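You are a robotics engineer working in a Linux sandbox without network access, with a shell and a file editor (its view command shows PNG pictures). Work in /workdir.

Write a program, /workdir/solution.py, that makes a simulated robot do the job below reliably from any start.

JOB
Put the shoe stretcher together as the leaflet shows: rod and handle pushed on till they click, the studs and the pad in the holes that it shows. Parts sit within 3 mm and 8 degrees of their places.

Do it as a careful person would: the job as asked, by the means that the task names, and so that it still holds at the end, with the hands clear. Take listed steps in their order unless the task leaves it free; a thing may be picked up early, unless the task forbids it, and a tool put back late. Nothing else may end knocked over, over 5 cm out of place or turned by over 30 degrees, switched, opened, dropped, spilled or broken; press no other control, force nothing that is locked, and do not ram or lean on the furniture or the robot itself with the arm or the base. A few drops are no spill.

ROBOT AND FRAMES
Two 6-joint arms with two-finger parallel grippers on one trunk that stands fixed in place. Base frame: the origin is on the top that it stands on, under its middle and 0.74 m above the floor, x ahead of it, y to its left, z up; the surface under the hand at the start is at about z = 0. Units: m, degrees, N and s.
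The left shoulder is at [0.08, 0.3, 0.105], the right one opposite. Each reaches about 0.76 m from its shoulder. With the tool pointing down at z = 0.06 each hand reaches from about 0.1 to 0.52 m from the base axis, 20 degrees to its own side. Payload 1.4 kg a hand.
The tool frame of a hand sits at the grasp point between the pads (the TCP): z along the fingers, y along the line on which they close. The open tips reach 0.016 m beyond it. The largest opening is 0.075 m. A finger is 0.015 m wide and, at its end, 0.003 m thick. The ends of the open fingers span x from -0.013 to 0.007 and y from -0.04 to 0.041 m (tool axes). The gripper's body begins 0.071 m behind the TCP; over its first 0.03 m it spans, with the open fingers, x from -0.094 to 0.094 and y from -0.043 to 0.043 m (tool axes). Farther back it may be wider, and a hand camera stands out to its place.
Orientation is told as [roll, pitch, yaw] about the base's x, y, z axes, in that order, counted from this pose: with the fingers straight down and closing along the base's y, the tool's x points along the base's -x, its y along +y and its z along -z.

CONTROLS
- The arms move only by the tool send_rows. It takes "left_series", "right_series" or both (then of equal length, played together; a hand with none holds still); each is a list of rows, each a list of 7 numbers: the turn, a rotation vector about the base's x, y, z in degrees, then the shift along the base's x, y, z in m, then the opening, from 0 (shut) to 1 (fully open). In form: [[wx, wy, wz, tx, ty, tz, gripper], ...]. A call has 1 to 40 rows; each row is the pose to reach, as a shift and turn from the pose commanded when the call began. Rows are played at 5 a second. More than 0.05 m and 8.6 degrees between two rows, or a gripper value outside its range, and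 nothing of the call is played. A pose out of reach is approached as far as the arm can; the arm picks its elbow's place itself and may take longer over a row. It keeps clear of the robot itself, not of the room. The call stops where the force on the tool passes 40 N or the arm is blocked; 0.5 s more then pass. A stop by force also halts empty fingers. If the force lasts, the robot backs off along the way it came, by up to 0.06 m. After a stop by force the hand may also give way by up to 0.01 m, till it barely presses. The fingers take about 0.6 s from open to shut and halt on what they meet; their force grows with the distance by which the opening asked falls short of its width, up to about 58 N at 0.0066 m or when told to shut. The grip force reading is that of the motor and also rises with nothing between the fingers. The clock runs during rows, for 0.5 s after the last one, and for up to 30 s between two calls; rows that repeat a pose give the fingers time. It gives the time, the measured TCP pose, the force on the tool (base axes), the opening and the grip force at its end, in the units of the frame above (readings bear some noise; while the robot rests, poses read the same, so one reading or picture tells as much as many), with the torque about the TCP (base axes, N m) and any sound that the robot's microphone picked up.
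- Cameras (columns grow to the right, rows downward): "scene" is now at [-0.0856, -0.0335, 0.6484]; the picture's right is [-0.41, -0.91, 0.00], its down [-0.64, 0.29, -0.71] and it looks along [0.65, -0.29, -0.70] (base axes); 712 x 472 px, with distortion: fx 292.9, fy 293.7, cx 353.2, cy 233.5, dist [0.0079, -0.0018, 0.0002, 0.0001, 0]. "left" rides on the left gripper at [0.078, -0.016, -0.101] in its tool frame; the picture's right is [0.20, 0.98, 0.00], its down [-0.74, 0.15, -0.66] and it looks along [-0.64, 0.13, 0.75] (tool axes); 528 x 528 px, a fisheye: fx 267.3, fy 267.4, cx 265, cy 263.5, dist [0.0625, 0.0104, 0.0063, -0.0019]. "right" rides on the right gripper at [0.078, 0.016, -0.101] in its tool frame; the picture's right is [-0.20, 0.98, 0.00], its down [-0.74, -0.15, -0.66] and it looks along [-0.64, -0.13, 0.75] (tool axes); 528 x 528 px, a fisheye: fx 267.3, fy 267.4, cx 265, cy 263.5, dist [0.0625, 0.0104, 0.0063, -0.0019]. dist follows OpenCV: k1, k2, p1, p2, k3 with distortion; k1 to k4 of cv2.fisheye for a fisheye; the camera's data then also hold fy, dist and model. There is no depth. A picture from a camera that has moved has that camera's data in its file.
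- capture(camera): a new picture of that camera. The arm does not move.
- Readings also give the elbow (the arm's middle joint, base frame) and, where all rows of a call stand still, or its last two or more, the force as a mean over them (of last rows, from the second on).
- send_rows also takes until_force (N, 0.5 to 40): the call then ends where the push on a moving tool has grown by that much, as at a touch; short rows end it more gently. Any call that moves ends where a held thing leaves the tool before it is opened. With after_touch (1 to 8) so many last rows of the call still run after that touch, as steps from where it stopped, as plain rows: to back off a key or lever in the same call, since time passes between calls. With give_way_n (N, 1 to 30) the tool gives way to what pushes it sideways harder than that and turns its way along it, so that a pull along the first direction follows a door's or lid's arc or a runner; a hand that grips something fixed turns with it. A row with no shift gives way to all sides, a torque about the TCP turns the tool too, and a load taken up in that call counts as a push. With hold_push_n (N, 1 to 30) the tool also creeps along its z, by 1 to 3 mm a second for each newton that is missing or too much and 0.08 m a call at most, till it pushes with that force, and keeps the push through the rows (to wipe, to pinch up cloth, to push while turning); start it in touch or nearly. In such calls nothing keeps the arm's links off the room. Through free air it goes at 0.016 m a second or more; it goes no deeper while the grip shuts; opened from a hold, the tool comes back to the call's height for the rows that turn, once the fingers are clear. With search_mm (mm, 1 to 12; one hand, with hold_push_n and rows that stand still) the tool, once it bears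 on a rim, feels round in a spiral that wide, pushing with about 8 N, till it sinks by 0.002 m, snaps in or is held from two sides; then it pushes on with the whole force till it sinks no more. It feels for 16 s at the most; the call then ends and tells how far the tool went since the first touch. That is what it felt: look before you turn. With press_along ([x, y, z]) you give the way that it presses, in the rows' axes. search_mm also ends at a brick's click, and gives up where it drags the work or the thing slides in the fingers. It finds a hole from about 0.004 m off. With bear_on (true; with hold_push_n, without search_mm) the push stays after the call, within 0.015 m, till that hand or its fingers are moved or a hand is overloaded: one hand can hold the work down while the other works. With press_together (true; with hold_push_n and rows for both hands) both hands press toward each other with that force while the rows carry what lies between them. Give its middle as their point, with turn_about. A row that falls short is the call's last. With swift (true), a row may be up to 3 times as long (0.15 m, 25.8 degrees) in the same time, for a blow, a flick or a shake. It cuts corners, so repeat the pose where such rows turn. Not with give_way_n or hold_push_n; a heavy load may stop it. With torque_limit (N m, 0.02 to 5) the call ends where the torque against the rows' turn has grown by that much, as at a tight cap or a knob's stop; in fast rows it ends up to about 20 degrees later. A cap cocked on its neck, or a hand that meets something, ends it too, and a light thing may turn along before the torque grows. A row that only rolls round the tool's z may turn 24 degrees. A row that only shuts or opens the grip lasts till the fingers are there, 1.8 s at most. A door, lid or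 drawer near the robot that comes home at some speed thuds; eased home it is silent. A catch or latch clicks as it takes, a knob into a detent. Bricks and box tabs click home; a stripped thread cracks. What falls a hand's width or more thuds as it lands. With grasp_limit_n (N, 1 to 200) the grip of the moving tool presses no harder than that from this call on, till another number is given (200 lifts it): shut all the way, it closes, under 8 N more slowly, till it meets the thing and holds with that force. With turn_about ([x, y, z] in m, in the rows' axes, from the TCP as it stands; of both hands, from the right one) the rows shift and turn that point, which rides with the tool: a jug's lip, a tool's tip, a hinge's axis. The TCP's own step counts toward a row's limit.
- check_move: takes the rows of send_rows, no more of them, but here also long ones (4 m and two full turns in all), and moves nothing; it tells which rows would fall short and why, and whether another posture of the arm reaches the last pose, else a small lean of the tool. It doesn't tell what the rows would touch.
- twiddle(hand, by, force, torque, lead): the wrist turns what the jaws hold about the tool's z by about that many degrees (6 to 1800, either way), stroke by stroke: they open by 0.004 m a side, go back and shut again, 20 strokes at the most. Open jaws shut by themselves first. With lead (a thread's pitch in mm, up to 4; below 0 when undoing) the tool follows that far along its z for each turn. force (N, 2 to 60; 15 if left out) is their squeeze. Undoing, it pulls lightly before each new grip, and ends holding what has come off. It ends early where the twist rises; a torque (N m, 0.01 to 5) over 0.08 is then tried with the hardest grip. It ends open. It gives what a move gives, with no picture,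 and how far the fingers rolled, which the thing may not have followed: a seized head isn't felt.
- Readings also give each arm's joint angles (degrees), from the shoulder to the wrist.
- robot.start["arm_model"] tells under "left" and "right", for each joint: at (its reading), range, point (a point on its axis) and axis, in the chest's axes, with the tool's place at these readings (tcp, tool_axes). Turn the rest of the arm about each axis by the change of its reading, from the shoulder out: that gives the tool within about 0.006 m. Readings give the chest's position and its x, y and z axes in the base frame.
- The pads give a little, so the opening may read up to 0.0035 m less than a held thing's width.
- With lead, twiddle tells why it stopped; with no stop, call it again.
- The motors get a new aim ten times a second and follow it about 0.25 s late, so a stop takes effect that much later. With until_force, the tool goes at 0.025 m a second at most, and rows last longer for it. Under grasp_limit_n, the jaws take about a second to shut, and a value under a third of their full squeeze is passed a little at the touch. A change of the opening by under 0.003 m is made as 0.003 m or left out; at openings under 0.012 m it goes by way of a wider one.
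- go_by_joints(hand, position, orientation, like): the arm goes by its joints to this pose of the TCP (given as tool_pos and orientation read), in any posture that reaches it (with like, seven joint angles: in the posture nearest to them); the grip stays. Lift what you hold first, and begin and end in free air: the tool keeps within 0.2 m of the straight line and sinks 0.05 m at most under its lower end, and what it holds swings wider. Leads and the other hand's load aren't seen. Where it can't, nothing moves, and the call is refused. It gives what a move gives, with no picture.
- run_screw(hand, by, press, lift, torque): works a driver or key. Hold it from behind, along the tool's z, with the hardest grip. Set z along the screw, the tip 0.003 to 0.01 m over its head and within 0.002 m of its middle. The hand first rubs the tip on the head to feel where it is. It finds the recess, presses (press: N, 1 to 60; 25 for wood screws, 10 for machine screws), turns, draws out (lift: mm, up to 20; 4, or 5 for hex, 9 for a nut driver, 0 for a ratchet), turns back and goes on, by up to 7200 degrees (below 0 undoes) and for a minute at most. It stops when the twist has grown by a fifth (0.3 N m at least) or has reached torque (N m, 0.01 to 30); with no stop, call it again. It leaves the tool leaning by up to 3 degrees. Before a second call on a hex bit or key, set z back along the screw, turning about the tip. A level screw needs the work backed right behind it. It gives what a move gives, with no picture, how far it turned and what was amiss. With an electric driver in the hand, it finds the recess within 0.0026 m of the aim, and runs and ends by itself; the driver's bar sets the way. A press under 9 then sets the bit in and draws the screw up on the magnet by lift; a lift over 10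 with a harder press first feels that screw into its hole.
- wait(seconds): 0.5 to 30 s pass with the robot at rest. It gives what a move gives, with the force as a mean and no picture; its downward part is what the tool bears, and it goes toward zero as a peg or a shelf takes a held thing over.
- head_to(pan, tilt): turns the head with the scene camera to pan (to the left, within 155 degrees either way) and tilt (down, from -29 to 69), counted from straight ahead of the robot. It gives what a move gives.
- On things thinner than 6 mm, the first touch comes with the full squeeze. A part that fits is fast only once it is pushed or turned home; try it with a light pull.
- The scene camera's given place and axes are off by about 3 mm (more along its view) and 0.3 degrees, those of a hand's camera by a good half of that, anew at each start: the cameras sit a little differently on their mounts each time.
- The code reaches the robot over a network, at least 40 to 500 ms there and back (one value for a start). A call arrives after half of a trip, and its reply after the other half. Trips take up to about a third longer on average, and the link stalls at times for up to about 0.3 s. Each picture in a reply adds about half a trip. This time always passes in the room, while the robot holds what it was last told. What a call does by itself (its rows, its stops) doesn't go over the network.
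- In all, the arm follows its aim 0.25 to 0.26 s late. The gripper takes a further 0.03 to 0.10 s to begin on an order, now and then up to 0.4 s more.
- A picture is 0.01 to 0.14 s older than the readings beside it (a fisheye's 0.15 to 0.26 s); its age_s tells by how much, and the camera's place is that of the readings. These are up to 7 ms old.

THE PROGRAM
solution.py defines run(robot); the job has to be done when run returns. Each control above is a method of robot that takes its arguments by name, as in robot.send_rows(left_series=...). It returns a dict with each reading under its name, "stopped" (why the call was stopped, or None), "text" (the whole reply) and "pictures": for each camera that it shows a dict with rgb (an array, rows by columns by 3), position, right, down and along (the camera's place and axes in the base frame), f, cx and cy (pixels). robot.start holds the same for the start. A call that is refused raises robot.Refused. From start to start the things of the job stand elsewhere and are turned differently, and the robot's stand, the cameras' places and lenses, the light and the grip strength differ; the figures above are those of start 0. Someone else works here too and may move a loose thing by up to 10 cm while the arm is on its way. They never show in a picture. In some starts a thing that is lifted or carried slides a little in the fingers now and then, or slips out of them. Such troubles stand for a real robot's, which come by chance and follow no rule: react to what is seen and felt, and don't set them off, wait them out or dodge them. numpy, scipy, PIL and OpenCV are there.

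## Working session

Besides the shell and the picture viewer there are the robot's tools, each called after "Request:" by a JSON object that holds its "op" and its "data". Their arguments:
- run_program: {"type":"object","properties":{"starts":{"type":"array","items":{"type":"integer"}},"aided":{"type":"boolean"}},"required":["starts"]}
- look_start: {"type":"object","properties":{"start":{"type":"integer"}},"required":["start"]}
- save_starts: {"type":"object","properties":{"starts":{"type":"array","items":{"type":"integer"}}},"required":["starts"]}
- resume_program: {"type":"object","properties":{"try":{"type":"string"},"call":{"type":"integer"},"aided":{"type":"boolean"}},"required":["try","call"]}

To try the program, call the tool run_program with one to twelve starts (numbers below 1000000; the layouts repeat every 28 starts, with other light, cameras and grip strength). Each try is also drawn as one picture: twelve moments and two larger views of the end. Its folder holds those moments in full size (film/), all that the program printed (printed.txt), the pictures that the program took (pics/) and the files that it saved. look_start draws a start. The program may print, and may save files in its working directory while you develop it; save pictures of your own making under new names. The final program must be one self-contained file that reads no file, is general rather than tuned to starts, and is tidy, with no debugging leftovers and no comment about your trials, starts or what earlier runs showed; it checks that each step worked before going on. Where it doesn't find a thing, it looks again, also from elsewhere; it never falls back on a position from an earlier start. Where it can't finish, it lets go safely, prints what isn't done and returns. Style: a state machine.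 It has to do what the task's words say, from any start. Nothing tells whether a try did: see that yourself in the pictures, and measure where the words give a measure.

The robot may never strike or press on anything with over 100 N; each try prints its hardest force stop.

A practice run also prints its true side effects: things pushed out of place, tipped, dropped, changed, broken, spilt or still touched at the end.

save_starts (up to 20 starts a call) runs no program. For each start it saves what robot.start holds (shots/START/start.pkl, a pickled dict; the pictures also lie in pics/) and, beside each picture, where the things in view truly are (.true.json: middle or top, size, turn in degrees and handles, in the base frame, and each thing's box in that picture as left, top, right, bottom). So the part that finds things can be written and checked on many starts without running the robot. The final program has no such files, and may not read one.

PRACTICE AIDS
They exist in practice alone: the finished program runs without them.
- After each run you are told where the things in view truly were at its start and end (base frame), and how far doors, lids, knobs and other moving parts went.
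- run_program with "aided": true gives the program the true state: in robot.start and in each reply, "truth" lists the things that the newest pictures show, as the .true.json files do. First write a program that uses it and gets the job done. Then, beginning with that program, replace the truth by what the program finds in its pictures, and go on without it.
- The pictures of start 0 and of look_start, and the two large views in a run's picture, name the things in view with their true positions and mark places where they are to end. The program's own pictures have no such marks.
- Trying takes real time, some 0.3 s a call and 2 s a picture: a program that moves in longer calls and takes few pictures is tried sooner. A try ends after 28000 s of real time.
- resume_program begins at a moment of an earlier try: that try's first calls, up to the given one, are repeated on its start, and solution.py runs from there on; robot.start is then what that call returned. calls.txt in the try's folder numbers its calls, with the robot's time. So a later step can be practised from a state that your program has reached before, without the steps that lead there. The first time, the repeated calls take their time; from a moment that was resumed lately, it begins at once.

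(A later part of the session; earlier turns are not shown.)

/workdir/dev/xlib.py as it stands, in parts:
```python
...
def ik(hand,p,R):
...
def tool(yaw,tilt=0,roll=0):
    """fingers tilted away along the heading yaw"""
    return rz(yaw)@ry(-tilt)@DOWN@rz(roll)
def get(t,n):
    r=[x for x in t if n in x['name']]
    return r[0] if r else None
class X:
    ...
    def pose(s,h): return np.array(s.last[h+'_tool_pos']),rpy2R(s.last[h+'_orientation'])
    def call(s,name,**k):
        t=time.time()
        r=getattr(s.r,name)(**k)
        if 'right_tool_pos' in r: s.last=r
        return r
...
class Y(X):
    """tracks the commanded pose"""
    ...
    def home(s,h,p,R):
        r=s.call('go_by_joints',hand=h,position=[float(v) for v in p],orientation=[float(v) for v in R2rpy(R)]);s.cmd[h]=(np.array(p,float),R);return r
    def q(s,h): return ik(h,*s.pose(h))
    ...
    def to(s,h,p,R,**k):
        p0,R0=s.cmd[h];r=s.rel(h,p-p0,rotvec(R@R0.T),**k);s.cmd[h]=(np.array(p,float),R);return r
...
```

```bash
cd /workdir; head -40 runs/007_start0/printed.txt
```

```text
pose [-0.2 22.  83.9 74.1  0.  44.8] [ 0.08 -0.19  0.44  0.39  0.5   0.28]
 1.50 [1.18 0.69 1.17 1.09 1.1  1.29] lag [0.32 0.81 0.33 0.41 0.4  0.21] [0.3904, -0.2657, 0.0994] [4.3, -0.4, 0.9]
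 1.60 [1.41 1.   1.52 1.27 1.45 1.43] lag [0.19 0.6  0.08 0.33 0.15 0.17] [0.3881, -0.2653, 0.0997] [1.5, 0.0, 0.2]
 1.70 [1.56 1.15 1.6  1.21 1.45 1.58] lag [0.14 0.55 0.1  0.49 0.25 0.12] [0.388, -0.2644, 0.1002] [2.4, 1.6, -0.6]
 1.75 [1.54 1.15 1.6  1.21 1.45 1.56] lag [0.21 0.6  0.15 0.54 0.3  0.19] [0.388, -0.2645, 0.1002] [2.2, 0.1, 0.0]
 1.80 [1.73 1.15 1.6  1.78 1.57 1.76] lag [0.07 0.65 0.2  0.02 0.23 0.04] [0.3856, -0.2637, 0.1005] [0.2, -0.7, -1.1]
 2.00 [1.82 1.29 1.66 1.73 1.57 1.84] lag [0.18 0.71 0.34 0.27 0.43 0.16] [0.3856, -0.2632, 0.101] [1.3, -0.4, -0.2]
 2.50 [2.26 1.61 1.95 2.42 2.17 2.2 ] lag [0.24 0.89 0.55 0.08 0.33 0.3 ] [0.3814, -0.2624, 0.1018] [2.5, 0.6, 0.6]
 2.30 [2.18 1.7  2.16 2.23 2.1  2.12] lag [0.12 0.6  0.14 0.07 0.2  0.18] [0.3813, -0.2627, 0.1014] [2.1, 0.4, 0.2]
 2.10 [2.   1.66 2.06 2.14 1.97 1.94] lag [ 0.1   0.44  0.04 -0.04  0.13  0.16] [0.3821, -0.2634, 0.1016] [0.2, 0.6, -0.7]
 1.90 [1.94 1.65 2.05 2.21 2.04 1.98] lag [-0.04  0.25 -0.15 -0.31 -0.14 -0.08] [0.3819, -0.2639, 0.1016] [-0.4, 0.5, 0.0]
 1.70 [1.94 1.65 2.03 2.1  2.05 1.98] lag [-0.24  0.05 -0.33 -0.4  -0.35 -0.28] [0.3825, -0.2639, 0.1016] [-0.6, 0.0, -1.2]
 1.50 [1.5  1.73 2.12 1.7  1.57 1.62] lag [ 0.   -0.23 -0.62 -0.2  -0.07 -0.12] [0.3838, -0.2652, 0.1016] [-0.8, -0.2, -1.7]
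 1.30 [1.52 1.53 1.41 1.72 1.66 1.65] lag [-0.22 -0.23 -0.11 -0.42 -0.36 -0.35] [0.3868, -0.2652, 0.1032] [-3.2, 0.4, -0.7]
 1.10 [1.21 1.39 1.41 1.57 1.52 1.43] lag [-0.11 -0.29 -0.31 -0.47 -0.42 -0.33] [0.3875, -0.2667, 0.1024] [-2.9, 0.6, -0.8]
 0.90 [0.83 1.38 1.33 0.64 1.12 1.14] lag [ 0.07 -0.48 -0.43  0.26 -0.22 -0.24] [0.3918, -0.2678, 0.1023] [0.7, 0.6, 0.3]
 0.70 [0.82 1.25 1.2  0.77 1.12 1.13] lag [-0.12 -0.55 -0.5  -0.07 -0.42 -0.43] [0.3918, -0.2679, 0.1021] [-4.2, -0.7, -0.7]
 0.50 [0.8  0.99 1.03 0.53 0.98 0.71] lag [-0.3  -0.49 -0.53 -0.03 -0.48 -0.21] [0.3933, -0.2678, 0.1013] [-2.4, 1.0, -1.0]
 0.30 [0.54 0.79 0.89 0.4  0.77 0.54] lag [-0.24 -0.49 -0.59 -0.1  -0.47 -0.24] [0.3945, -0.2688, 0.1008] [-2.5, 0.5, -0.6]
 0.20 [0.48 0.67 0.73 0.36 0.7  0.58] lag [-0.28 -0.47 -0.53 -0.16 -0.5  -0.38] [0.3954, -0.2689, 0.1007] [-4.2, -0.2, -1.4]
 0.10 [0.28 0.39 0.26 0.41 0.56 0.38] lag [-0.18 -0.29 -0.16 -0.31 -0.46 -0.28] [0.3972, -0.2698, 0.1011] [0.1, -0.2, 0.1]
 0.00 [0.25 0.36 0.15 0.43 0.49 0.45] lag [-0.25 -0.36 -0.15 -0.43 -0.49 -0.45] [0.3977, -0.2697, 0.1014] [0.5, 0.9, -0.6]
-0.50 [-0.35 -0.1  -0.45  0.14 -0.07 -0.05] lag [-0.15 -0.4  -0.05 -0.64 -0.43 -0.45] [0.4015, -0.2719, 0.1013] [-4.6, 0.2, -1.1]
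 0.50 [ 0.09 -0.08  0.13  0.5   0.28  0.19] lag [ 0.41  0.58  0.37 -0.    0.22  0.31] [0.3974, -0.2702, 0.0992] [0.3, -0.6, -0.2]
 1.50 [1.36 0.92 1.34 1.02 1.25 1.27] lag [0.14 0.58 0.16 0.48 0.25 0.23] [0.3899, -0.2651, 0.0999] [4.2, 0.0, 0.9]
 1.60 [1.35 1.09 1.49 1.05 1.24 1.36] lag [0.25 0.51 0.11 0.55 0.36 0.24] [0.3892, -0.2651, 0.1003] [2.6, 0.2, 0.6]
wait [1.41 1.06 1.44 1.13 1.31 1.32]
pose [-5.1 51.4 41.1 52.5 -0.1 29.9] [-0.04  0.75 -0.25 -0.35 -0.23 -0.34]
 1.50 [1.32 0.95 1.13 1.28 1.29 1.28] lag [0.18 0.55 0.37 0.22 0.21 0.22] [0.6328, -0.319, 0.0998] [5.1, 0.0, 1.5]
 1.60 [1.36 0.95 1.82 1.21 1.29 1.31] lag [ 0.24  0.65 -0.22  0.39  0.31  0.29] [0.631, -0.3185, 0.0958] [7.9, -0.5, 1.5]
 1.70 [1.48 1.13 2.39 1.09 1.38 1.39] lag [ 0.22  0.57 -0.69  0.61  0.32  0.31] [0.6298, -0.3174, 0.0943] [6.4, 0.1, 1.9]
 1.75 [1.51 1.   2.17 1.26 1.29 1.36] lag [ 0.24  0.75 -0.42  0.49  0.46  0.39] [0.6298, -0.3169, 0.0941] [2.1, 0.1, 1.1]
 1.80 [1.69 1.27 1.84 1.92 1.58 1.69] lag [ 0.11  0.53 -0.04 -0.12  0.22  0.11] [0.6285, -0.3156, 0.0975] [-2.2, 0.8, -0.9]
 2.00 [1.84 1.16 1.49 2.17 1.72 1.89] lag [ 0.16  0.84  0.51 -0.17  0.28  0.11] [0.6287, -0.3144, 0.0982] [3.6, -1.2, 1.1]
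 2.50 [2.4  1.35 1.42 3.05 2.35 2.31] lag [ 0.1   1.15  1.08 -0.55  0.15  0.19] [0.6258, -0.3103, 0.0988] [8.3, 0.6, 2.8]
 2.30 [2.28 1.17 1.13 3.29 2.37 2.33] lag [ 0.02  1.13  1.17 -0.99 -0.07 -0.03] [0.6257, -0.3115, 0.0984] [-2.4, -0.3, -1.6]
 2.10 [2.22 1.35 1.76 2.36 2.39 2.31] lag [-0.12  0.75  0.34 -0.26 -0.29 -0.21] [0.6274, -0.3123, 0.0979] [-0.4, 0.4, -0.5]
 1.90 [2.09 1.37 1.14 2.47 2.3  2.23] lag [-0.19  0.53  0.76 -0.57 -0.4  -0.33] [0.6288, -0.3134, 0.1017] [-8.3, 2.1, -2.4]
 1.70 [1.87 1.29 1.46 1.64 1.86 1.97] lag [-0.17  0.41  0.24  0.06 -0.16 -0.27] [0.6309, -0.3146, 0.1005] [4.5, -1.0, 1.5]
 1.50 [1.69 1.35 1.7  1.45 1.76 1.82] lag [-0.19  0.15 -0.2   0.05 -0.26 -0.32] [0.6308, -0.3162, 0.0999] [-4.7, 0.5, -1.2]
```

```bash
cd /workdir; cat > dev/e5.py <<'E'
def run(robot):
    s=Y(robot);h='right'
    def line(tag):
        r=s.last;print('%-8s'%tag,'err',np.round((s.pose(h)[0]-s.cmd[h][0])*1e3,1),'lag',(ik(h,*s.cmd[h])-s.q(h)).round(2),r[h+'_ft_force'],r.get(h+'_mean force'),r[h+'_moment'])
    p,R=np.array([.64,-.33,.10]),tool(-5,35,30)
    s.home(h,p,R);line('home')
    for i in range(6):s.to(h,p,R);line('zero')
    for i in range(4):s.to(h,p,R,hold=9);line('zero10')
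    for i in range(4):s.call('wait',seconds=2);line('wait')
    for i in range(6):p=p+[0,.0001,0];s.to(h,p,R);line('y+.1')
    for i in range(10):p=p+[0,.001,0];s.to(h,p,R);line('y+1')
    for i in range(6):p=p+[0,.001,0];s.to(h,p,R,hold=9);line('y+1 h')
    for i in range(16):p=p+[0,0,.001];s.to(h,p,R,hold=2);line('z+1')
    for i in range(4):s.home(h,p,R);line('home')
E
cat dev/xlib.py dev/e5.py > solution.py
```

```text
(no output)
```

Request:
{"op": "run_program", "data": {"starts": [0], "aided": true}}

```text
start 0: the program ran to its end; ended at 82 s after 57 calls; force stops 0; side effects: none; picture: runs/008_start0/film.png
truly, at the start (base frame, m): stretcher toe block middle [0.373, -0.172, 0.031], turned 126.0 degrees; length spacer middle [0.471, -0.468, 0.035], turned -45.0 degrees; stretcher heel block middle [0.661, -0.442, 0.032], turned -80.0 degrees; bunion stud middle [0.178, -0.203, 0.032], turned -45.0 degrees; bunion stud middle [0.212, -0.237, 0.032], turned -45.0 degrees; bunion stud middle [0.246, -0.271, 0.032], turned -45.0 degrees; instep pad middle [0.238, -0.178, 0.032], turned -45.0 degrees; stretcher rod middle [0.366, -0.362, 0.033], turned -135.0 degrees; stretcher handle middle [0.562, -0.525, 0.034], turned 129.0 degrees; parts rack middle [0.383, -0.366, 0.021], turned -45.0 degrees; shoe stretcher project board middle [0.446, -0.302, 0.005], turned -45.0 degrees; shoe stretcher leaflet middle [0.627, -0.068, 0.133], turned -45.0 degrees
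truly, at the end (base frame, m): stretcher toe block middle [0.373, -0.172, 0.031], turned 126.0 degrees; length spacer middle [0.471, -0.468, 0.035], turned -45.0 degrees; stretcher heel block middle [0.661, -0.442, 0.032], turned -80.0 degrees; bunion stud middle [0.178, -0.203, 0.032], turned -45.0 degrees; bunion stud middle [0.212, -0.237, 0.032], turned -45.0 degrees; bunion stud middle [0.246, -0.271, 0.032], turned -45.0 degrees; instep pad middle [0.238, -0.178, 0.032], turned -45.0 degrees; stretcher rod middle [0.366, -0.362, 0.033], turned -135.0 degrees; stretcher handle middle [0.562, -0.525, 0.034], turned 129.0 degrees; shoe stretcher project board middle [0.446, -0.302, 0.005], turned -45.0 degrees; shoe stretcher leaflet middle [0.627, -0.068, 0.133], turned -45.0 degrees; parts rack middle [0.383, -0.366, 0.021], turned -45.0 degrees
0.22 -0.68  0.45  0.26  0.16] [0.9, -0.1, -0.1] [-0.86, -0.01, -0.23] [0.03, -0.03, 0.02]
z+1      err [-0.7 -0.9 -2.3] lag [ 0.13  0.36 -1.17  0.74  0.16  0.14] [-2.9, -0.2, -0.6] [-3.6, 0.01, -1.28] [0.0, -0.01, 0.03]
z+1      err [-0.7 -0.9 -2.9] lag [ 0.16  0.51 -1.61  1.09  0.27  0.16] [-1.1, -0.1, -1.2] [-2.68, -0.19, -1.25] [-0.01, -0.02, 0.0]
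z+1      err [-0.2 -1.  -1.1] lag [ 0.18  0.38 -1.01  0.76  0.31  0.21] [-3.3, -0.3, -1.2] [-3.69, -0.13, -1.37] [0.05, 0.0, 0.0]
z+1      err [ 0.  -0.9  0.6] lag [ 0.14  0.55 -1.03  0.81  0.22  0.17] [-0.8, -0.1, 0.1] [-2.04, -0.19, -0.62] [0.01, 0.02, 0.04]
z+1      err [-0.1 -0.8 -0.5] lag [ 0.13  0.72 -1.58  1.2   0.22  0.17] [-1.8, -0.1, -1.0] [-2.43, -0.1, -0.95] [0.01, 0.0, -0.01]
z+1      err [-0.1 -0.7  2.5] lag [ 0.13  0.95 -1.43  1.08  0.23  0.15] [-3.5, -0.2, -0.8] [-4.94, 0.3, -1.66] [-0.04, -0.02, 0.03]
z+1      err [ 0.1 -0.9  4. ] lag [ 0.16  0.95 -1.15  0.92  0.28  0.21] [-4.5, 0.1, -1.6] [-5.39, 0.26, -1.93] [0.01, -0.02, 0.04]
z+1      err [ 1.  -0.7  5. ] lag [0.13 0.4  0.11 0.23 0.27 0.19] [-5.6, 0.2, -2.0] [-5.41, 0.14, -1.94] [-0.03, -0.05, 0.05]
z+1      err [ 1.  -0.9  4.1] lag [ 0.12  0.69 -0.68  0.79  0.15  0.13] [-2.6, 0.1, -1.5] [-2.03, -0.19, -0.37] [0.0, -0.02, 0.02]
z+1      err [-0.1 -0.7  3.8] lag [ 0.13  0.83 -0.91  0.68  0.23  0.15] [-2.8, 1.2, -0.4] [-3.54, 0.12, -1.07] [0.02, 0.0, 0.04]
z+1      err [-0.1 -0.8  4.3] lag [ 0.15  1.05 -1.26  0.94  0.28  0.2 ] [-5.0, 0.6, -1.5] [-6.79, 0.34, -1.93] [0.03, -0.05, 0.04]
z+1      err [ 0.  -1.   4.4] lag [ 0.15  1.   -1.15  0.88  0.22  0.13] [-5.1, 0.0, -1.0] [-5.01, 0.0, -1.9] [-0.02, -0.02, 0.03]
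z+1      err [ 0.3 -1.1  4.4] lag [ 0.16  0.85 -0.87  0.75  0.23  0.14] [-0.7, -0.4, 0.2] [-1.09, -0.24, -0.12] [0.03, -0.03, 0.0]
z+1      err [-0.2 -0.7  3.2] lag [ 0.13  1.   -1.37  0.97  0.23  0.15] [-4.4, 0.3, -1.7] [-5.3, 0.02, -2.04] [0.02, -0.03, 0.02]
z+1      err [ 0.2 -0.5  4.8] lag [ 0.11  1.18 -1.45  1.14  0.23  0.13] [-4.9, 0.4, -1.8] [-6.11, 0.29, -1.89] [0.0, -0.03, 0.04]
home     err [ 0.2 -0.4  4.8] lag [ 0.1   1.18 -1.46  1.14  0.23  0.12] [-4.8, -0.5, -1.6] None [-0.03, -0.05, 0.03]
home     err [ 0.2 -1.2  5.4] lag [ 0.17  1.08 -1.13  0.91  0.21  0.1 ] [3.4, -0.6, 1.3] None [0.01, 0.02, 0.0]
home     err [ 0.3 -0.8  5. ] lag [ 0.14  1.08 -1.23  1.01  0.25  0.15] [0.1, 0.8, -0.1] None [0.03, 0.01, 0.0]
home     err [ 0.3 -0.8  4.9] lag [ 0.14  1.1  -1.28  1.04  0.25  0.15] [-0.8, 0.0, 0.5] None [-0.02, 0.0, 0.04]
```

```bash
cd /workdir; cat runs/008_start0/printed.txt
```

```text
home     err [1.2 5.1 6.8] lag [-0.42  0.64 -0.02  0.28  0.32  0.08] [4.4, -0.2, 1.0] None [0.04, 0.08, 0.04]
zero     err [0.5 0.3 6.1] lag [ 0.04  0.82 -0.48  0.51  0.27  0.13] [4.4, -0.4, 2.3] [-0.32, -0.14, 0.46] [-0.01, 0.04, 0.01]
zero     err [0.4 0.  5.7] lag [ 0.09  0.74 -0.39  0.42  0.35  0.14] [1.7, -0.6, 1.1] [1.39, -0.4, 0.43] [-0.01, -0.01, 0.03]
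zero     err [0.4 0.  5.7] lag [ 0.09  0.74 -0.39  0.42  0.35  0.14] [1.1, -1.0, 0.3] [0.81, -0.54, 0.67] [0.03, 0.0, 0.01]
zero     err [0.4 0.1 5.6] lag [ 0.08  0.75 -0.44  0.46  0.34  0.13] [1.4, -0.4, 0.9] [0.62, -0.34, 0.88] [-0.01, 0.0, 0.02]
zero     err [0.4 0.  5.6] lag [ 0.09  0.75 -0.43  0.45  0.35  0.14] [0.7, -0.8, 0.4] [0.88, -0.36, 0.76] [0.02, -0.01, 0.02]
zero     err [0.4 0.  5.6] lag [ 0.09  0.75 -0.43  0.45  0.35  0.14] [1.0, -0.5, 1.1] [0.84, -0.63, 0.69] [0.03, 0.05, 0.03]
zero10   err [0.3 0.  5.4] lag [ 0.06  0.73 -0.4   0.4   0.25  0.12] [0.1, -0.8, 0.9] [0.7, -0.31, 0.69] [0.02, -0.01, 0.02]
zero10   err [0.3 0.  5.2] lag [ 0.06  0.74 -0.49  0.46  0.25  0.12] [0.3, 0.3, 0.8] [0.61, -0.05, 0.75] [0.03, -0.02, 0.03]
zero10   err [0.4 0.  5.1] lag [ 0.08  0.55 -0.13  0.22  0.3   0.1 ] [1.6, -0.1, 0.9] [0.31, -0.14, 0.53] [-0.01, 0.01, 0.03]
zero10   err [0.4 0.  4.9] lag [ 0.08  0.57 -0.21  0.28  0.3   0.1 ] [0.8, -0.4, 0.4] [0.74, -0.35, 0.77] [-0.03, -0.03, 0.01]
wait     err [0.3 0.  4.7] lag [ 0.08  0.64 -0.37  0.38  0.3   0.1 ] [0.7, 0.2, 0.8] [0.32, -0.04, 0.53] [0.01, 0.0, 0.03]
wait     err [0.3 0.  4.6] lag [ 0.08  0.65 -0.41  0.41  0.3   0.1 ] [0.2, 0.1, 1.4] [0.25, 0.04, 0.68] [0.02, 0.0, 0.0]
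wait     err [0.2 0.1 4. ] lag [ 0.04  0.66 -0.55  0.48  0.19  0.07] [0.4, 0.3, 1.2] [0.23, -0.22, 0.47] [0.01, -0.01, -0.01]
wait     err [0.2 0.1 3.9] lag [ 0.04  0.67 -0.59  0.51  0.19  0.07] [0.0, 0.4, 0.2] [0.25, -0.17, 0.47] [0.02, -0.01, 0.0]
y+.1     err [0.2 0.  3.8] lag [ 0.05  0.68 -0.63  0.54  0.2   0.08] [-0.9, -0.3, 0.4] None [0.02, 0.04, -0.03]
y+.1     err [ 0.2 -0.1  3.8] lag [ 0.06  0.67 -0.62  0.54  0.21  0.09] [0.2, 0.9, -0.5] None [-0.01, 0.01, 0.02]
y+.1     err [ 0.2 -0.2  3.7] lag [ 0.09  0.52 -0.34  0.33  0.27  0.08] [0.2, 0.2, 0.6] None [0.03, 0.01, 0.01]
y+.1     err [ 0.2 -0.3  3.7] lag [ 0.1   0.52 -0.33  0.32  0.28  0.09] [0.4, -0.2, 0.3] None [0.03, 0.04, 0.03]
y+.1     err [ 0.2 -0.4  3.7] lag [ 0.11  0.52 -0.33  0.32  0.28  0.1 ] [0.6, 0.6, 0.6] None [0.0, 0.05, -0.01]
y+.1     err [ 0.1 -0.5  3.6] lag [ 0.12  0.57 -0.44  0.38  0.29  0.1 ] [0.7, -1.0, 1.6] None [-0.01, 0.02, 0.01]
y+1      err [ 0.1 -0.7  3.5] lag [ 0.15  0.57 -0.47  0.41  0.3   0.12] [-5.2, -0.3, -2.3] None [0.03, -0.04, 0.06]
y+1      err [ 0.1 -1.7  3.7] lag [ 0.26  0.51 -0.31  0.31  0.37  0.21] [-2.9, 0.1, -0.8] None [0.03, 0.0, 0.05]
y+1      err [ 0.4 -1.3  3.9] lag [ 0.21  0.37 -0.02  0.16  0.34  0.18] [1.6, -0.2, 0.8] None [0.03, 0.03, 0.01]
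y+1      err [ 0.6 -1.1  3.7] lag [0.19 0.31 0.05 0.15 0.32 0.16] [-0.9, -0.2, 0.6] None [0.01, 0.06, 0.03]
y+1      err [ 0.5 -2.   3.8] lag [0.29 0.31 0.07 0.13 0.38 0.24] [0.0, 0.0, -0.1] None [0.03, -0.02, 0.03]
y+1      err [ 0.6 -1.6  3.9] lag [0.24 0.28 0.16 0.08 0.35 0.2 ] [3.4, 0.0, 2.2] None [0.02, 0.03, 0.04]
y+1      err [ 0.7 -1.5  3.7] lag [0.23 0.26 0.15 0.11 0.34 0.19] [1.5, -0.3, 1.0] None [-0.03, -0.02, 0.02]
y+1      err [ 0.6 -1.5  3.4] lag [ 0.23  0.33 -0.06  0.24  0.34  0.19] [1.4, -0.4, 1.0] None [-0.01, 0.03, 0.05]
y+1      err [ 0.6 -1.1  3.3] lag [0.17 0.25 0.1  0.11 0.28 0.23] [-0.5, 0.1, -0.3] None [0.02, 0.01, 0.05]
y+1      err [ 0.6 -0.8  2.3] lag [0.13 0.11 0.19 0.04 0.22 0.16] [-5.6, 0.1, -1.9] None [-0.03, -0.02, 0.03]
y+1 h    err [ 0.1 -0.4  1.9] lag [ 0.1   0.23 -0.1   0.12  0.25  0.11] [1.6, -0.9, 1.2] [2.09, -0.27, 1.18] [0.02, 0.01, 0.04]
y+1 h    err [-0.3 -1.2 -0.1] lag [ 0.19  0.06 -0.15  0.07  0.28  0.19] [2.0, -1.2, 1.1] [2.2, -0.32, 1.08] [0.04, 0.04, 0.04]
y+1 h    err [-0.2 -0.5 -0.2] lag [ 0.11  0.05 -0.14  0.08  0.24  0.13] [0.7, 1.0, 0.1] [0.21, -0.12, 0.01] [-0.03, 0.0, 0.02]
y+1 h    err [-0.1 -0.9 -0.1] lag [ 0.15 -0.01 -0.    0.01  0.26  0.16] [-0.8, -0.1, 0.1] [-0.01, -0.24, 0.05] [0.02, 0.0, 0.01]
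y+1 h    err [-0.3 -1.2 -0.3] lag [ 0.19  0.09 -0.23  0.13  0.28  0.19] [0.2, -0.7, 0.0] [0.03, -0.21, 0.07] [0.01, 0.0, 0.05]
y+1 h    err [-0.4 -1.4 -0.3] lag [ 0.21  0.13 -0.31  0.17  0.3   0.21] [0.1, -0.7, 0.1] [0.11, -0.29, -0.13] [0.01, 0.01, 0.02]
z+1      err [-0.4 -0.9 -1.2] lag [ 0.16  0.22 -0.68  0.45  0.26  0.16] [0.9, -0.1, -0.1] [-0.86, -0.01, -0.23] [0.03, -0.03, 0.02]
z+1      err [-0.7 -0.9 -2.3] lag [ 0.13  0.36 -1.17  0.74  0.16  0.14] [-2.9, -0.2, -0.6] [-3.6, 0.01, -1.28] [0.0, -0.01, 0.03]
z+1      err [-0.7 -0.9 -2.9] lag [ 0.16  0.51 -1.61  1.09  0.27  0.16] [-1.1, -0.1, -1.2] [-2.68, -0.19, -1.25] [-0.01, -0.02, 0.0]
z+1      err [-0.2 -1.  -1.1] lag [ 0.18  0.38 -1.01  0.76  0.31  0.21] [-3.3, -0.3, -1.2] [-3.69, -0.13, -1.37] [0.05, 0.0, 0.0]
z+1      err [ 0.  -0.9  0.6] lag [ 0.14  0.55 -1.03  0.81  0.22  0.17] [-0.8, -0.1, 0.1] [-2.04, -0.19, -0.62] [0.01, 0.02, 0.04]
z+1      err [-0.1 -0.8 -0.5] lag [ 0.13  0.72 -1.58  1.2   0.22  0.17] [-1.8, -0.1, -1.0] [-2.43, -0.1, -0.95] [0.01, 0.0, -0.01]
z+1      err [-0.1 -0.7  2.5] lag [ 0.13  0.95 -1.43  1.08  0.23  0.15] [-3.5, -0.2, -0.8] [-4.94, 0.3, -1.66] [-0.04, -0.02, 0.03]
z+1      err [ 0.1 -0.9  4. ] lag [ 0.16  0.95 -1.15  0.92  0.28  0.21] [-4.5, 0.1, -1.6] [-5.39, 0.26, -1.93] [0.01, -0.02, 0.04]
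z+1      err [ 1.  -0.7  5. ] lag [0.13 0.4  0.11 0.23 0.27 0.19] [-5.6, 0.2, -2.0] [-5.41, 0.14, -1.94] [-0.03, -0.05, 0.05]
z+1      err [ 1.  -0.9  4.1] lag [ 0.12  0.69 -0.68  0.79  0.15  0.13] [-2.6, 0.1, -1.5] [-2.03, -0.19, -0.37] [0.0, -0.02, 0.02]
z+1      err [-0.1 -0.7  3.8] lag [ 0.13  0.83 -0.91  0.68  0.23  0.15] [-2.8, 1.2, -0.4] [-3.54, 0.12, -1.07] [0.02, 0.0, 0.04]
z+1      err [-0.1 -0.8  4.3] lag [ 0.15  1.05 -1.26  0.94  0.28  0.2 ] [-5.0, 0.6, -1.5] [-6.79, 0.34, -1.93] [0.03, -0.05, 0.04]
z+1      err [ 0.  -1.   4.4] lag [ 0.15  1.   -1.15  0.88  0.22  0.13] [-5.1, 0.0, -1.0] [-5.01, 0.0, -1.9] [-0.02, -0.02, 0.03]
z+1      err [ 0.3 -1.1  4.4] lag [ 0.16  0.85 -0.87  0.75  0.23  0.14] [-0.7, -0.4, 0.2] [-1.09, -0.24, -0.12] [0.03, -0.03, 0.0]
z+1      err [-0.2 -0.7  3.2] lag [ 0.13  1.   -1.37  0.97  0.23  0.15] [-4.4, 0.3, -1.7] [-5.3, 0.02, -2.04] [0.02, -0.03, 0.02]
z+1      err [ 0.2 -0.5  4.8] lag [ 0.11  1.18 -1.45  1.14  0.23  0.13] [-4.9, 0.4, -1.8] [-6.11, 0.29, -1.89] [0.0, -0.03, 0.04]
home     err [ 0.2 -0.4  4.8] lag [ 0.1   1.18 -1.46  1.14  0.23  0.12] [-4.8, -0.5, -1.6] None [-0.03, -0.05, 0.03]
home     err [ 0.2 -1.2  5.4] lag [ 0.17  1.08 -1.13  0.91  0.21  0.1 ] [3.4, -0.6, 1.3] None [0.01, 0.02, 0.0]
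home     err [ 0.3 -0.8  5. ] lag [ 0.14  1.08 -1.23  1.01  0.25  0.15] [0.1, 0.8, -0.1] None [0.03, 0.01, 0.0]
home     err [ 0.3 -0.8  4.9] lag [ 0.14  1.1  -1.28  1.04  0.25  0.15] [-0.8, 0.0, 0.5] None [-0.02, 0.0, 0.04]
```

```bash
cd /workdir; cat > dev/e5.py <<'E'
def run(robot):
    s=Y(robot);h='right'
    def line(tag):
        r=s.last;q=np.delete(np.array(r[h+'_joint angles']),2);q[4]-=90;a=ik(h,*s.cmd[h])
        print('%-6s'%tag,'err',np.round((s.pose(h)[0]-s.cmd[h][0])*1e3,1),'aim',a[1:4].round(2),'q',q[1:4],'lag',(a-q).round(1),r[h+'_joint angles'][2],r[h+'_elbow'],r.get(h+'_mean force'))
    for p,R in ((np.array([.64,-.31,.10]),tool(-5,35,30)),(np.array([.52,-.31,.10]),tool(-5,15,30))):
        s.home(h,p,R);line('home')
        for i in range(12):p=p+[0,0,.001];s.to(h,p,R,hold=2);line('z+1')
        for i in range(12):p=p-[0,0,.001];s.to(h,p,R,hold=2);line('z-1')
        for i in range(8):p=p-[.001,0,0];s.to(h,p,R,hold=2);line('x-1')
E
cat dev/xlib.py dev/e5.py > solution.py
```

```text
(no output)
```

Request:
{"op": "run_program", "data": {"starts": [0], "aided": true}}

```text
start 0: the program ran to its end; ended at 83 s after 66 calls; force stops 0; side effects: none; picture: runs/009_start0/film.png
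truly, at the start (base frame, m): stretcher toe block middle [0.373, -0.172, 0.031], turned 126.0 degrees; length spacer middle [0.471, -0.468, 0.035], turned -45.0 degrees; stretcher heel block middle [0.661, -0.442, 0.032], turned -80.0 degrees; bunion stud middle [0.178, -0.203, 0.032], turned -45.0 degrees; bunion stud middle [0.212, -0.237, 0.032], turned -45.0 degrees; bunion stud middle [0.246, -0.271, 0.032], turned -45.0 degrees; instep pad middle [0.238, -0.178, 0.032], turned -45.0 degrees; stretcher rod middle [0.366, -0.362, 0.033], turned -135.0 degrees; stretcher handle middle [0.562, -0.525, 0.034], turned 129.0 degrees; parts rack middle [0.383, -0.366, 0.021], turned -45.0 degrees; shoe stretcher project board middle [0.446, -0.302, 0.005], turned -45.0 degrees; shoe stretcher leaflet middle [0.627, -0.068, 0.133], turned -45.0 degrees
truly, at the end (base frame, m): stretcher toe block middle [0.373, -0.172, 0.031], turned 126.0 degrees; length spacer middle [0.471, -0.468, 0.035], turned -45.0 degrees; stretcher heel block middle [0.661, -0.442, 0.032], turned -80.0 degrees; bunion stud middle [0.178, -0.203, 0.032], turned -45.0 degrees; bunion stud middle [0.212, -0.237, 0.032], turned -45.0 degrees; bunion stud middle [0.246, -0.271, 0.032], turned -45.0 degrees; instep pad middle [0.238, -0.178, 0.032], turned -45.0 degrees; stretcher rod middle [0.366, -0.362, 0.033], turned -135.0 degrees; shoe stretcher project board middle [0.446, -0.302, 0.005], turned -45.0 degrees; parts rack middle [0.383, -0.366, 0.021], turned -45.0 degrees; shoe stretcher leaflet middle [0.627, -0.068, 0.133], turned -45.0 degrees
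.02, 0.19, 0.65]
z-1    err [ 0.2 -0.4 -0.5] aim [38.5  56.74 69.76] q [39.  56.1 70.3] lag [ 0.  -0.5  0.6 -0.5 -0.  -0.1] 0.0 [0.246, -0.3131, 0.3099] [1.56, -0.08, 0.83]
z-1    err [-0.2 -0.1 -1.6] aim [38.46 57.04 69.5 ] q [39.  56.6 69.9] lag [ 0.  -0.5  0.4 -0.4 -0.  -0.1] 0.0 [0.246, -0.3131, 0.3099] [0.1, 0.33, 0.1]
z-1    err [ 0.6 -0.3 -0.9] aim [38.41 57.35 69.24] q [39.  56.6 69.7] lag [ 0.  -0.6  0.7 -0.5  0.1 -0.1] 0.0 [0.246, -0.3131, 0.3099] [3.35, -0.29, 1.46]
z-1    err [ 0.5 -0.3 -1.6] aim [38.37 57.65 68.99] q [39.  57.  69.4] lag [ 0.  -0.6  0.6 -0.4  0.1 -0.1] 0.0 [0.246, -0.3131, 0.3099] [3.0, -0.09, 0.96]
z-1    err [ 0.5 -0.3 -2. ] aim [38.33 57.94 68.73] q [39.  57.3 69.2] lag [ 0.  -0.7  0.6 -0.5  0.1 -0.1] 0.0 [0.246, -0.3131, 0.3099] [3.13, -0.12, 1.32]
z-1    err [ 0.2 -0.2 -2.8] aim [38.29 58.24 68.48] q [38.9 57.8 68.8] lag [ 0.  -0.6  0.4 -0.3  0.1 -0.1] 0.0 [0.2448, -0.3129, 0.31] [3.59, 0.05, 1.05]
z-1    err [ 0.1 -0.2 -2. ] aim [38.25 58.53 68.22] q [38.9 57.8 68.8] lag [ 0.  -0.7  0.7 -0.6  0.1 -0.1] 0.0 [0.2448, -0.3129, 0.31] [3.19, -0.13, 1.03]
z-1    err [-0.2 -0.2 -3.6] aim [38.21 58.82 67.97] q [38.9 58.4 68.4] lag [ 0.  -0.7  0.4 -0.4  0.1 -0.1] 0.0 [0.2448, -0.3129, 0.31] [3.54, 0.37, 0.8]
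x-1    err [-0.4  0.  -4.7] aim [37.91 59.32 67.77] q [38.7 58.9 68.2] lag [ 0.  -0.8  0.4 -0.4  0.1 -0.1] 0.0 [0.2451, -0.3131, 0.3109] [4.82, -0.46, 1.27]
x-1    err [ 0.2 -0.1 -5.1] aim [37.61 59.81 67.58] q [38.6 59.2 68.1] lag [ 0.  -1.   0.6 -0.5  0.1 -0.1] 0.0 [0.244, -0.313, 0.311] [4.82, -0.1, 1.18]
x-1    err [ 0.9 -0.2 -5.2] aim [37.31 60.3  67.39] q [38.5 59.5 67.9] lag [ 0.  -1.2  0.8 -0.5  0.1 -0.1] 0.0 [0.2439, -0.3129, 0.3121] [4.31, -0.06, 1.24]
x-1    err [ 0.6 -0.3 -5.2] aim [37.02 60.79 67.2 ] q [38.1 60.2 67.6] lag [-0.  -1.1  0.6 -0.4  0.1 -0.1] 0.0 [0.242, -0.3128, 0.313] [4.93, -0.21, 1.2]
x-1    err [ 0.4  0.  -5.4] aim [36.72 61.26 67.01] q [37.7 60.8 67.3] lag [-0.  -1.   0.5 -0.3  0.1 -0.1] 0.0 [0.2411, -0.3129, 0.314] [4.46, -0.62, 1.05]
x-1    err [-0.3  0.1 -5.8] aim [36.43 61.74 66.83] q [37.3 61.6 67. ] lag [-0.  -0.9  0.1 -0.2  0.1 -0.2] 0.0 [0.2389, -0.3132, 0.315] [4.72, -0.28, 1.43]
x-1    err [ 0.7  0.1 -5.8] aim [36.14 62.21 66.65] q [37.2 61.6 67. ] lag [-0.  -1.1  0.6 -0.3  0.1 -0.2] 0.0 [0.2389, -0.3132, 0.315] [3.57, -0.21, 0.86]
x-1    err [ 0.1  0.3 -6.1] aim [35.86 62.67 66.48] q [36.8 62.4 66.7] lag [-0.  -0.9  0.3 -0.2  0.  -0.2] 0.0 [0.2382, -0.3129, 0.316] [4.12, -0.21, 0.73]
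```

```bash
cd /workdir; head -46 runs/009_start0/printed.txt
```

```text
home   err [0.5 5.2 6.3] aim [50.79 42.28 51.95] q [50.2 42.1 52. ] lag [-0.5  0.6  0.2 -0.  -0.   0.1] 0.0 [0.2832, -0.309, 0.2742] None
z+1    err [0.1 1.  5.2] aim [50.87 41.89 52.25] q [50.4 41.8 52.3] lag [-0.1  0.5  0.1 -0.   0.1  0.1] 0.0 [0.283, -0.3109, 0.273] [-4.98, 0.21, -1.47]
z+1    err [0.2 0.9 5.5] aim [50.96 41.5  52.56] q [50.4 41.5 52.5] lag [-0.1  0.6 -0.   0.1  0.1  0.1] 0.0 [0.283, -0.3109, 0.273] [-5.29, 0.05, -1.44]
z+1    err [0.7 0.7 4.7] aim [51.05 41.1  52.87] q [50.9 40.4 53.3] lag [-0.   0.2  0.7 -0.4  0.1  0.1] 0.0 [0.2849, -0.3109, 0.271] [-6.03, 0.36, -1.58]
z+1    err [0.2 0.9 4.5] aim [51.15 40.69 53.18] q [50.9 40.2 53.5] lag [-0.1  0.3  0.5 -0.3 -0.   0.1] 0.0 [0.2849, -0.3109, 0.271] [-5.16, -0.05, -1.74]
z+1    err [0.8 1.1 5.5] aim [51.25 40.27 53.5 ] q [51.4 39.  54.2] lag [-0.1 -0.1  1.3 -0.7 -0.   0.1] 0.0 [0.286, -0.3108, 0.27] [-4.25, 0.29, -1.15]
z+1    err [0.8 1.3 4.5] aim [51.36 39.84 53.82] q [51.4 38.9 54.2] lag [-0.1 -0.   0.9 -0.4 -0.   0.1] 0.0 [0.286, -0.3108, 0.27] [0.5, -0.07, 0.39]
z+1    err [-0.1  0.7  4. ] aim [51.47 39.41 54.14] q [51.4 38.7 54.7] lag [-0.   0.1  0.7 -0.6  0.1  0.1] 0.0 [0.286, -0.3108, 0.27] [-5.64, 0.28, -1.56]
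z+1    err [-0.1  0.9  3.1] aim [51.58 38.96 54.47] q [51.4 38.6 54.7] lag [-0.   0.2  0.4 -0.2 -0.   0.1] 0.0 [0.286, -0.3108, 0.27] [-2.1, -0.23, -0.94]
z+1    err [-0.5  0.8  3.8] aim [51.7  38.51 54.81] q [51.4 38.3 55.1] lag [-0.   0.3  0.2 -0.3 -0.   0.1] 0.0 [0.286, -0.3108, 0.27] [-5.77, 0.01, -2.12]
z+1    err [0.1 0.6 4.5] aim [51.82 38.05 55.14] q [51.6 37.6 55.4] lag [-0.   0.2  0.4 -0.3 -0.   0.1] 0.0 [0.2869, -0.3108, 0.2691] [-3.83, 0.51, -1.28]
z+1    err [-0.3  0.8  3.5] aim [51.95 37.58 55.49] q [51.6 37.5 55.6] lag [-0.   0.4  0.1 -0.1 -0.   0.1] 0.0 [0.2869, -0.3108, 0.2691] [-5.56, 0.5, -1.96]
z+1    err [0.3 0.7 4.9] aim [52.09 37.09 55.84] q [51.9 36.5 56.2] lag [-0.   0.2  0.6 -0.4 -0.   0.1] 0.0 [0.2868, -0.311, 0.2679] [-5.9, 0.21, -2.1]
z-1    err [0.4 0.8 6. ] aim [51.95 37.58 55.49] q [51.9 36.5 56.2] lag [-0.   0.1  1.1 -0.7 -0.   0.1] 0.0 [0.2868, -0.311, 0.2679] [-0.62, -0.19, 0.12]
z-1    err [0.2 0.7 6.2] aim [51.82 38.05 55.14] q [51.9 36.6 56.1] lag [-0.  -0.1  1.4 -1.  -0.   0.1] 0.0 [0.2882, -0.311, 0.268] [1.29, -0.42, 0.82]
z-1    err [-1.2  0.5 -4.7] aim [51.7  38.51 54.81] q [51.9 38.9 54.7] lag [-0.  -0.2 -0.4  0.1  0.1  0.1] 0.0 [0.2881, -0.3122, 0.2682] [5.62, 0.0, 1.55]
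z-1    err [-1.1  0.6 -3.7] aim [51.58 38.96 54.47] q [51.9 39.  54.7] lag [-0.  -0.3 -0.  -0.2  0.1  0.1] 0.0 [0.288, -0.3112, 0.268] [3.65, -0.23, 1.04]
z-1    err [-0.4  0.5 -5.8] aim [51.47 39.41 54.14] q [51.9 39.7 54.1] lag [-0.  -0.4 -0.3  0.   0.1  0.1] 0.0 [0.288, -0.3112, 0.268] [4.33, -0.08, 1.48]
z-1    err [-0.4  0.6 -4.9] aim [51.36 39.84 53.82] q [51.9 39.7 54.1] lag [-0.  -0.5  0.1 -0.3  0.1  0.1] 0.0 [0.288, -0.3112, 0.268] [2.04, 0.08, 0.51]
z-1    err [-0.1  0.7 -4.6] aim [51.25 40.27 53.5 ] q [51.9 39.8 53.8] lag [-0.  -0.6  0.5 -0.3  0.1  0.1] 0.0 [0.288, -0.3112, 0.268] [4.19, -0.29, 1.03]
z-1    err [-0.8  0.7 -7.3] aim [51.15 40.69 53.18] q [51.8 40.7 53.3] lag [-0.  -0.6 -0.  -0.1  0.1  0.1] 0.0 [0.2868, -0.3112, 0.268] [6.03, -0.35, 1.44]
z-1    err [-0.9  0.7 -6.3] aim [51.05 41.1  52.87] q [51.8 40.7 53.3] lag [-0.  -0.7  0.4 -0.4  0.1  0.1] 0.0 [0.2868, -0.3112, 0.268] [4.38, -0.27, 0.95]
z-1    err [-0.9  0.6 -5.4] aim [50.96 41.5  52.56] q [51.8 40.8 53.3] lag [-0.  -0.8  0.7 -0.7  0.1  0.1] 0.0 [0.2869, -0.3119, 0.2681] [1.28, -0.05, -0.08]
z-1    err [-0.8  0.6 -6.6] aim [50.87 41.89 52.25] q [51.7 41.6 52.7] lag [-0.  -0.8  0.3 -0.4  0.1  0.1] 0.0 [0.2869, -0.3111, 0.269] [5.58, -0.25, 0.97]
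z-1    err [-0.7  0.5 -5.7] aim [50.79 42.28 51.95] q [51.7 41.6 52.6] lag [-0.  -0.9  0.7 -0.6  0.1  0.1] 0.0 [0.2869, -0.3111, 0.269] [1.36, 0.29, 0.16]
x-1    err [ 0.5  0.6 -6.5] aim [50.34 43.08 51.59] q [51.6 42.  52.3] lag [-0.  -1.3  1.1 -0.7  0.1  0.1] 0.0 [0.2869, -0.3111, 0.269] [4.48, -0.16, 1.01]
x-1    err [ 0.3  0.6 -7.9] aim [49.91 43.87 51.24] q [51.3 42.8 51.9] lag [-0.  -1.4  1.1 -0.7  0.1  0.1] 0.0 [0.2859, -0.3109, 0.2699] [6.14, -0.27, 1.45]
x-1    err [-0.2  0.6 -8.9] aim [49.49 44.63 50.9 ] q [50.7 44.  51.4] lag [-0.  -1.2  0.6 -0.5  0.1  0.1] 0.0 [0.2841, -0.311, 0.2719] [6.63, -0.48, 1.49]
x-1    err [-0.4  0.9 -8.4] aim [49.08 45.37 50.56] q [50.2 44.9 51. ] lag [-0.1 -1.1  0.5 -0.4  0.1  0.1] 0.0 [0.282, -0.311, 0.274] [6.91, -0.45, 1.21]
x-1    err [-0.6  0.5 -7.4] aim [48.68 46.1  50.24] q [49.7 45.6 50.7] lag [-0.1 -1.   0.5 -0.5  0.1  0.1] 0.0 [0.2811, -0.311, 0.276] [6.34, -0.38, 1.25]
x-1    err [-0.7  0.9 -7.8] aim [48.28 46.81 49.93] q [49.2 46.6 50.3] lag [-0.1 -0.9  0.2 -0.4  0.1  0.1] 0.0 [0.28, -0.3109, 0.2781] [6.21, -0.51, 1.24]
x-1    err [ 0.3  0.9 -7.8] aim [47.89 47.51 49.62] q [49.2 46.6 50.3] lag [-0.1 -1.3  0.9 -0.7  0.1  0.1] 0.0 [0.279, -0.311, 0.2777] [4.65, -0.4, 0.97]
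x-1    err [-0.4  0.6 -8.2] aim [47.51 48.19 49.32] q [48.6 47.6 49.8] lag [-0.1 -1.1  0.6 -0.5  0.1  0.1] 0.0 [0.2782, -0.311, 0.2799] [5.64, 0.11, 1.36]
home   err [ 2.2  0.4 -4.7] aim [38.21 58.82 67.97] q [39.1 58.4 67.8] lag [-0.1 -0.9  0.4  0.2  0.1 -0.2] 0.0 [0.246, -0.3131, 0.3099] None
z+1    err [ 1.8  0.4 -5.6] aim [38.25 58.53 68.22] q [39.  58.5 67.8] lag [-0.1 -0.8  0.   0.4 -0.  -0.2] 0.0 [0.246, -0.3131, 0.3099] [3.21, -0.2, 0.95]
z+1    err [ 0.6  0.4 -6.5] aim [38.29 58.24 68.48] q [39.  58.5 68.1] lag [-0.1 -0.7 -0.3  0.4 -0.  -0.1] 0.0 [0.246, -0.3131, 0.3099] [-0.16, -0.11, -0.63]
z+1    err [-0.3  0.2 -6.2] aim [38.33 57.94 68.73] q [39.  58.2 68.6] lag [-0.1 -0.7 -0.3  0.1 -0.  -0.1] 0.0 [0.246, -0.3131, 0.3099] [-1.47, 0.3, -1.29]
z+1    err [-0.2  0.3 -6.3] aim [38.37 57.65 68.99] q [39.  58.  68.7] lag [-0.1 -0.6 -0.4  0.3 -0.  -0.1] 0.0 [0.246, -0.3131, 0.3099] [-1.5, 0.42, -1.21]
z+1    err [-0.3  0.5 -7.1] aim [38.41 57.35 69.24] q [39.  58.  68.8] lag [-0.1 -0.6 -0.7  0.4 -0.  -0.2] 0.0 [0.246, -0.3131, 0.3099] [0.71, -0.1, -0.94]
z+1    err [-1.   0.6 -8.2] aim [38.46 57.04 69.5 ] q [39.  57.9 69. ] lag [-0.1 -0.5 -0.9  0.5 -0.  -0.2] 0.0 [0.246, -0.3131, 0.3099] [-0.87, 0.02, -1.44]
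z+1    err [-0.3  0.4 -6.7] aim [38.5  56.74 69.76] q [39.  57.4 69.3] lag [ 0.  -0.5 -0.7  0.5 -0.  -0.1] 0.0 [0.246, -0.3131, 0.3099] [-1.93, 0.26, -1.85]
z+1    err [-0.1  0.2 -4.8] aim [38.55 56.43 70.02] q [39.  56.8 69.8] lag [ 0.  -0.4 -0.4  0.2 -0.  -0.1] 0.0 [0.246, -0.3131, 0.3099] [-2.18, 0.36, -1.65]
z+1    err [ 0.3  0.1 -3.3] aim [38.6  56.11 70.29] q [39.  56.2 70.2] lag [ 0.  -0.4 -0.1  0.1 -0.  -0.1] 0.0 [0.246, -0.3131, 0.3099] [-2.63, 0.47, -1.0]
z+1    err [ 0.1  0.2 -4.2] aim [38.65 55.8  70.55] q [39.  56.2 70.2] lag [ 0.  -0.3 -0.4  0.4 -0.  -0.1] 0.0 [0.246, -0.3131, 0.3099] [-0.28, 0.22, -0.78]
z+1    err [-0.3  0.2 -4.6] aim [38.71 55.48 70.82] q [39.  56.  70.5] lag [-0.1 -0.3 -0.5  0.3 -0.  -0.1] 0.0 [0.246, -0.3131, 0.3099] [-1.56, 0.6, -1.4]
z+1    err [ 0.4  0.1 -2.4] aim [38.76 55.16 71.08] q [39.  55.3 70.9] lag [ 0.  -0.2 -0.1  0.2 -0.  -0.1] 0.0 [0.246, -0.3131, 0.3099] [-2.71, 0.54, -1.49]
```

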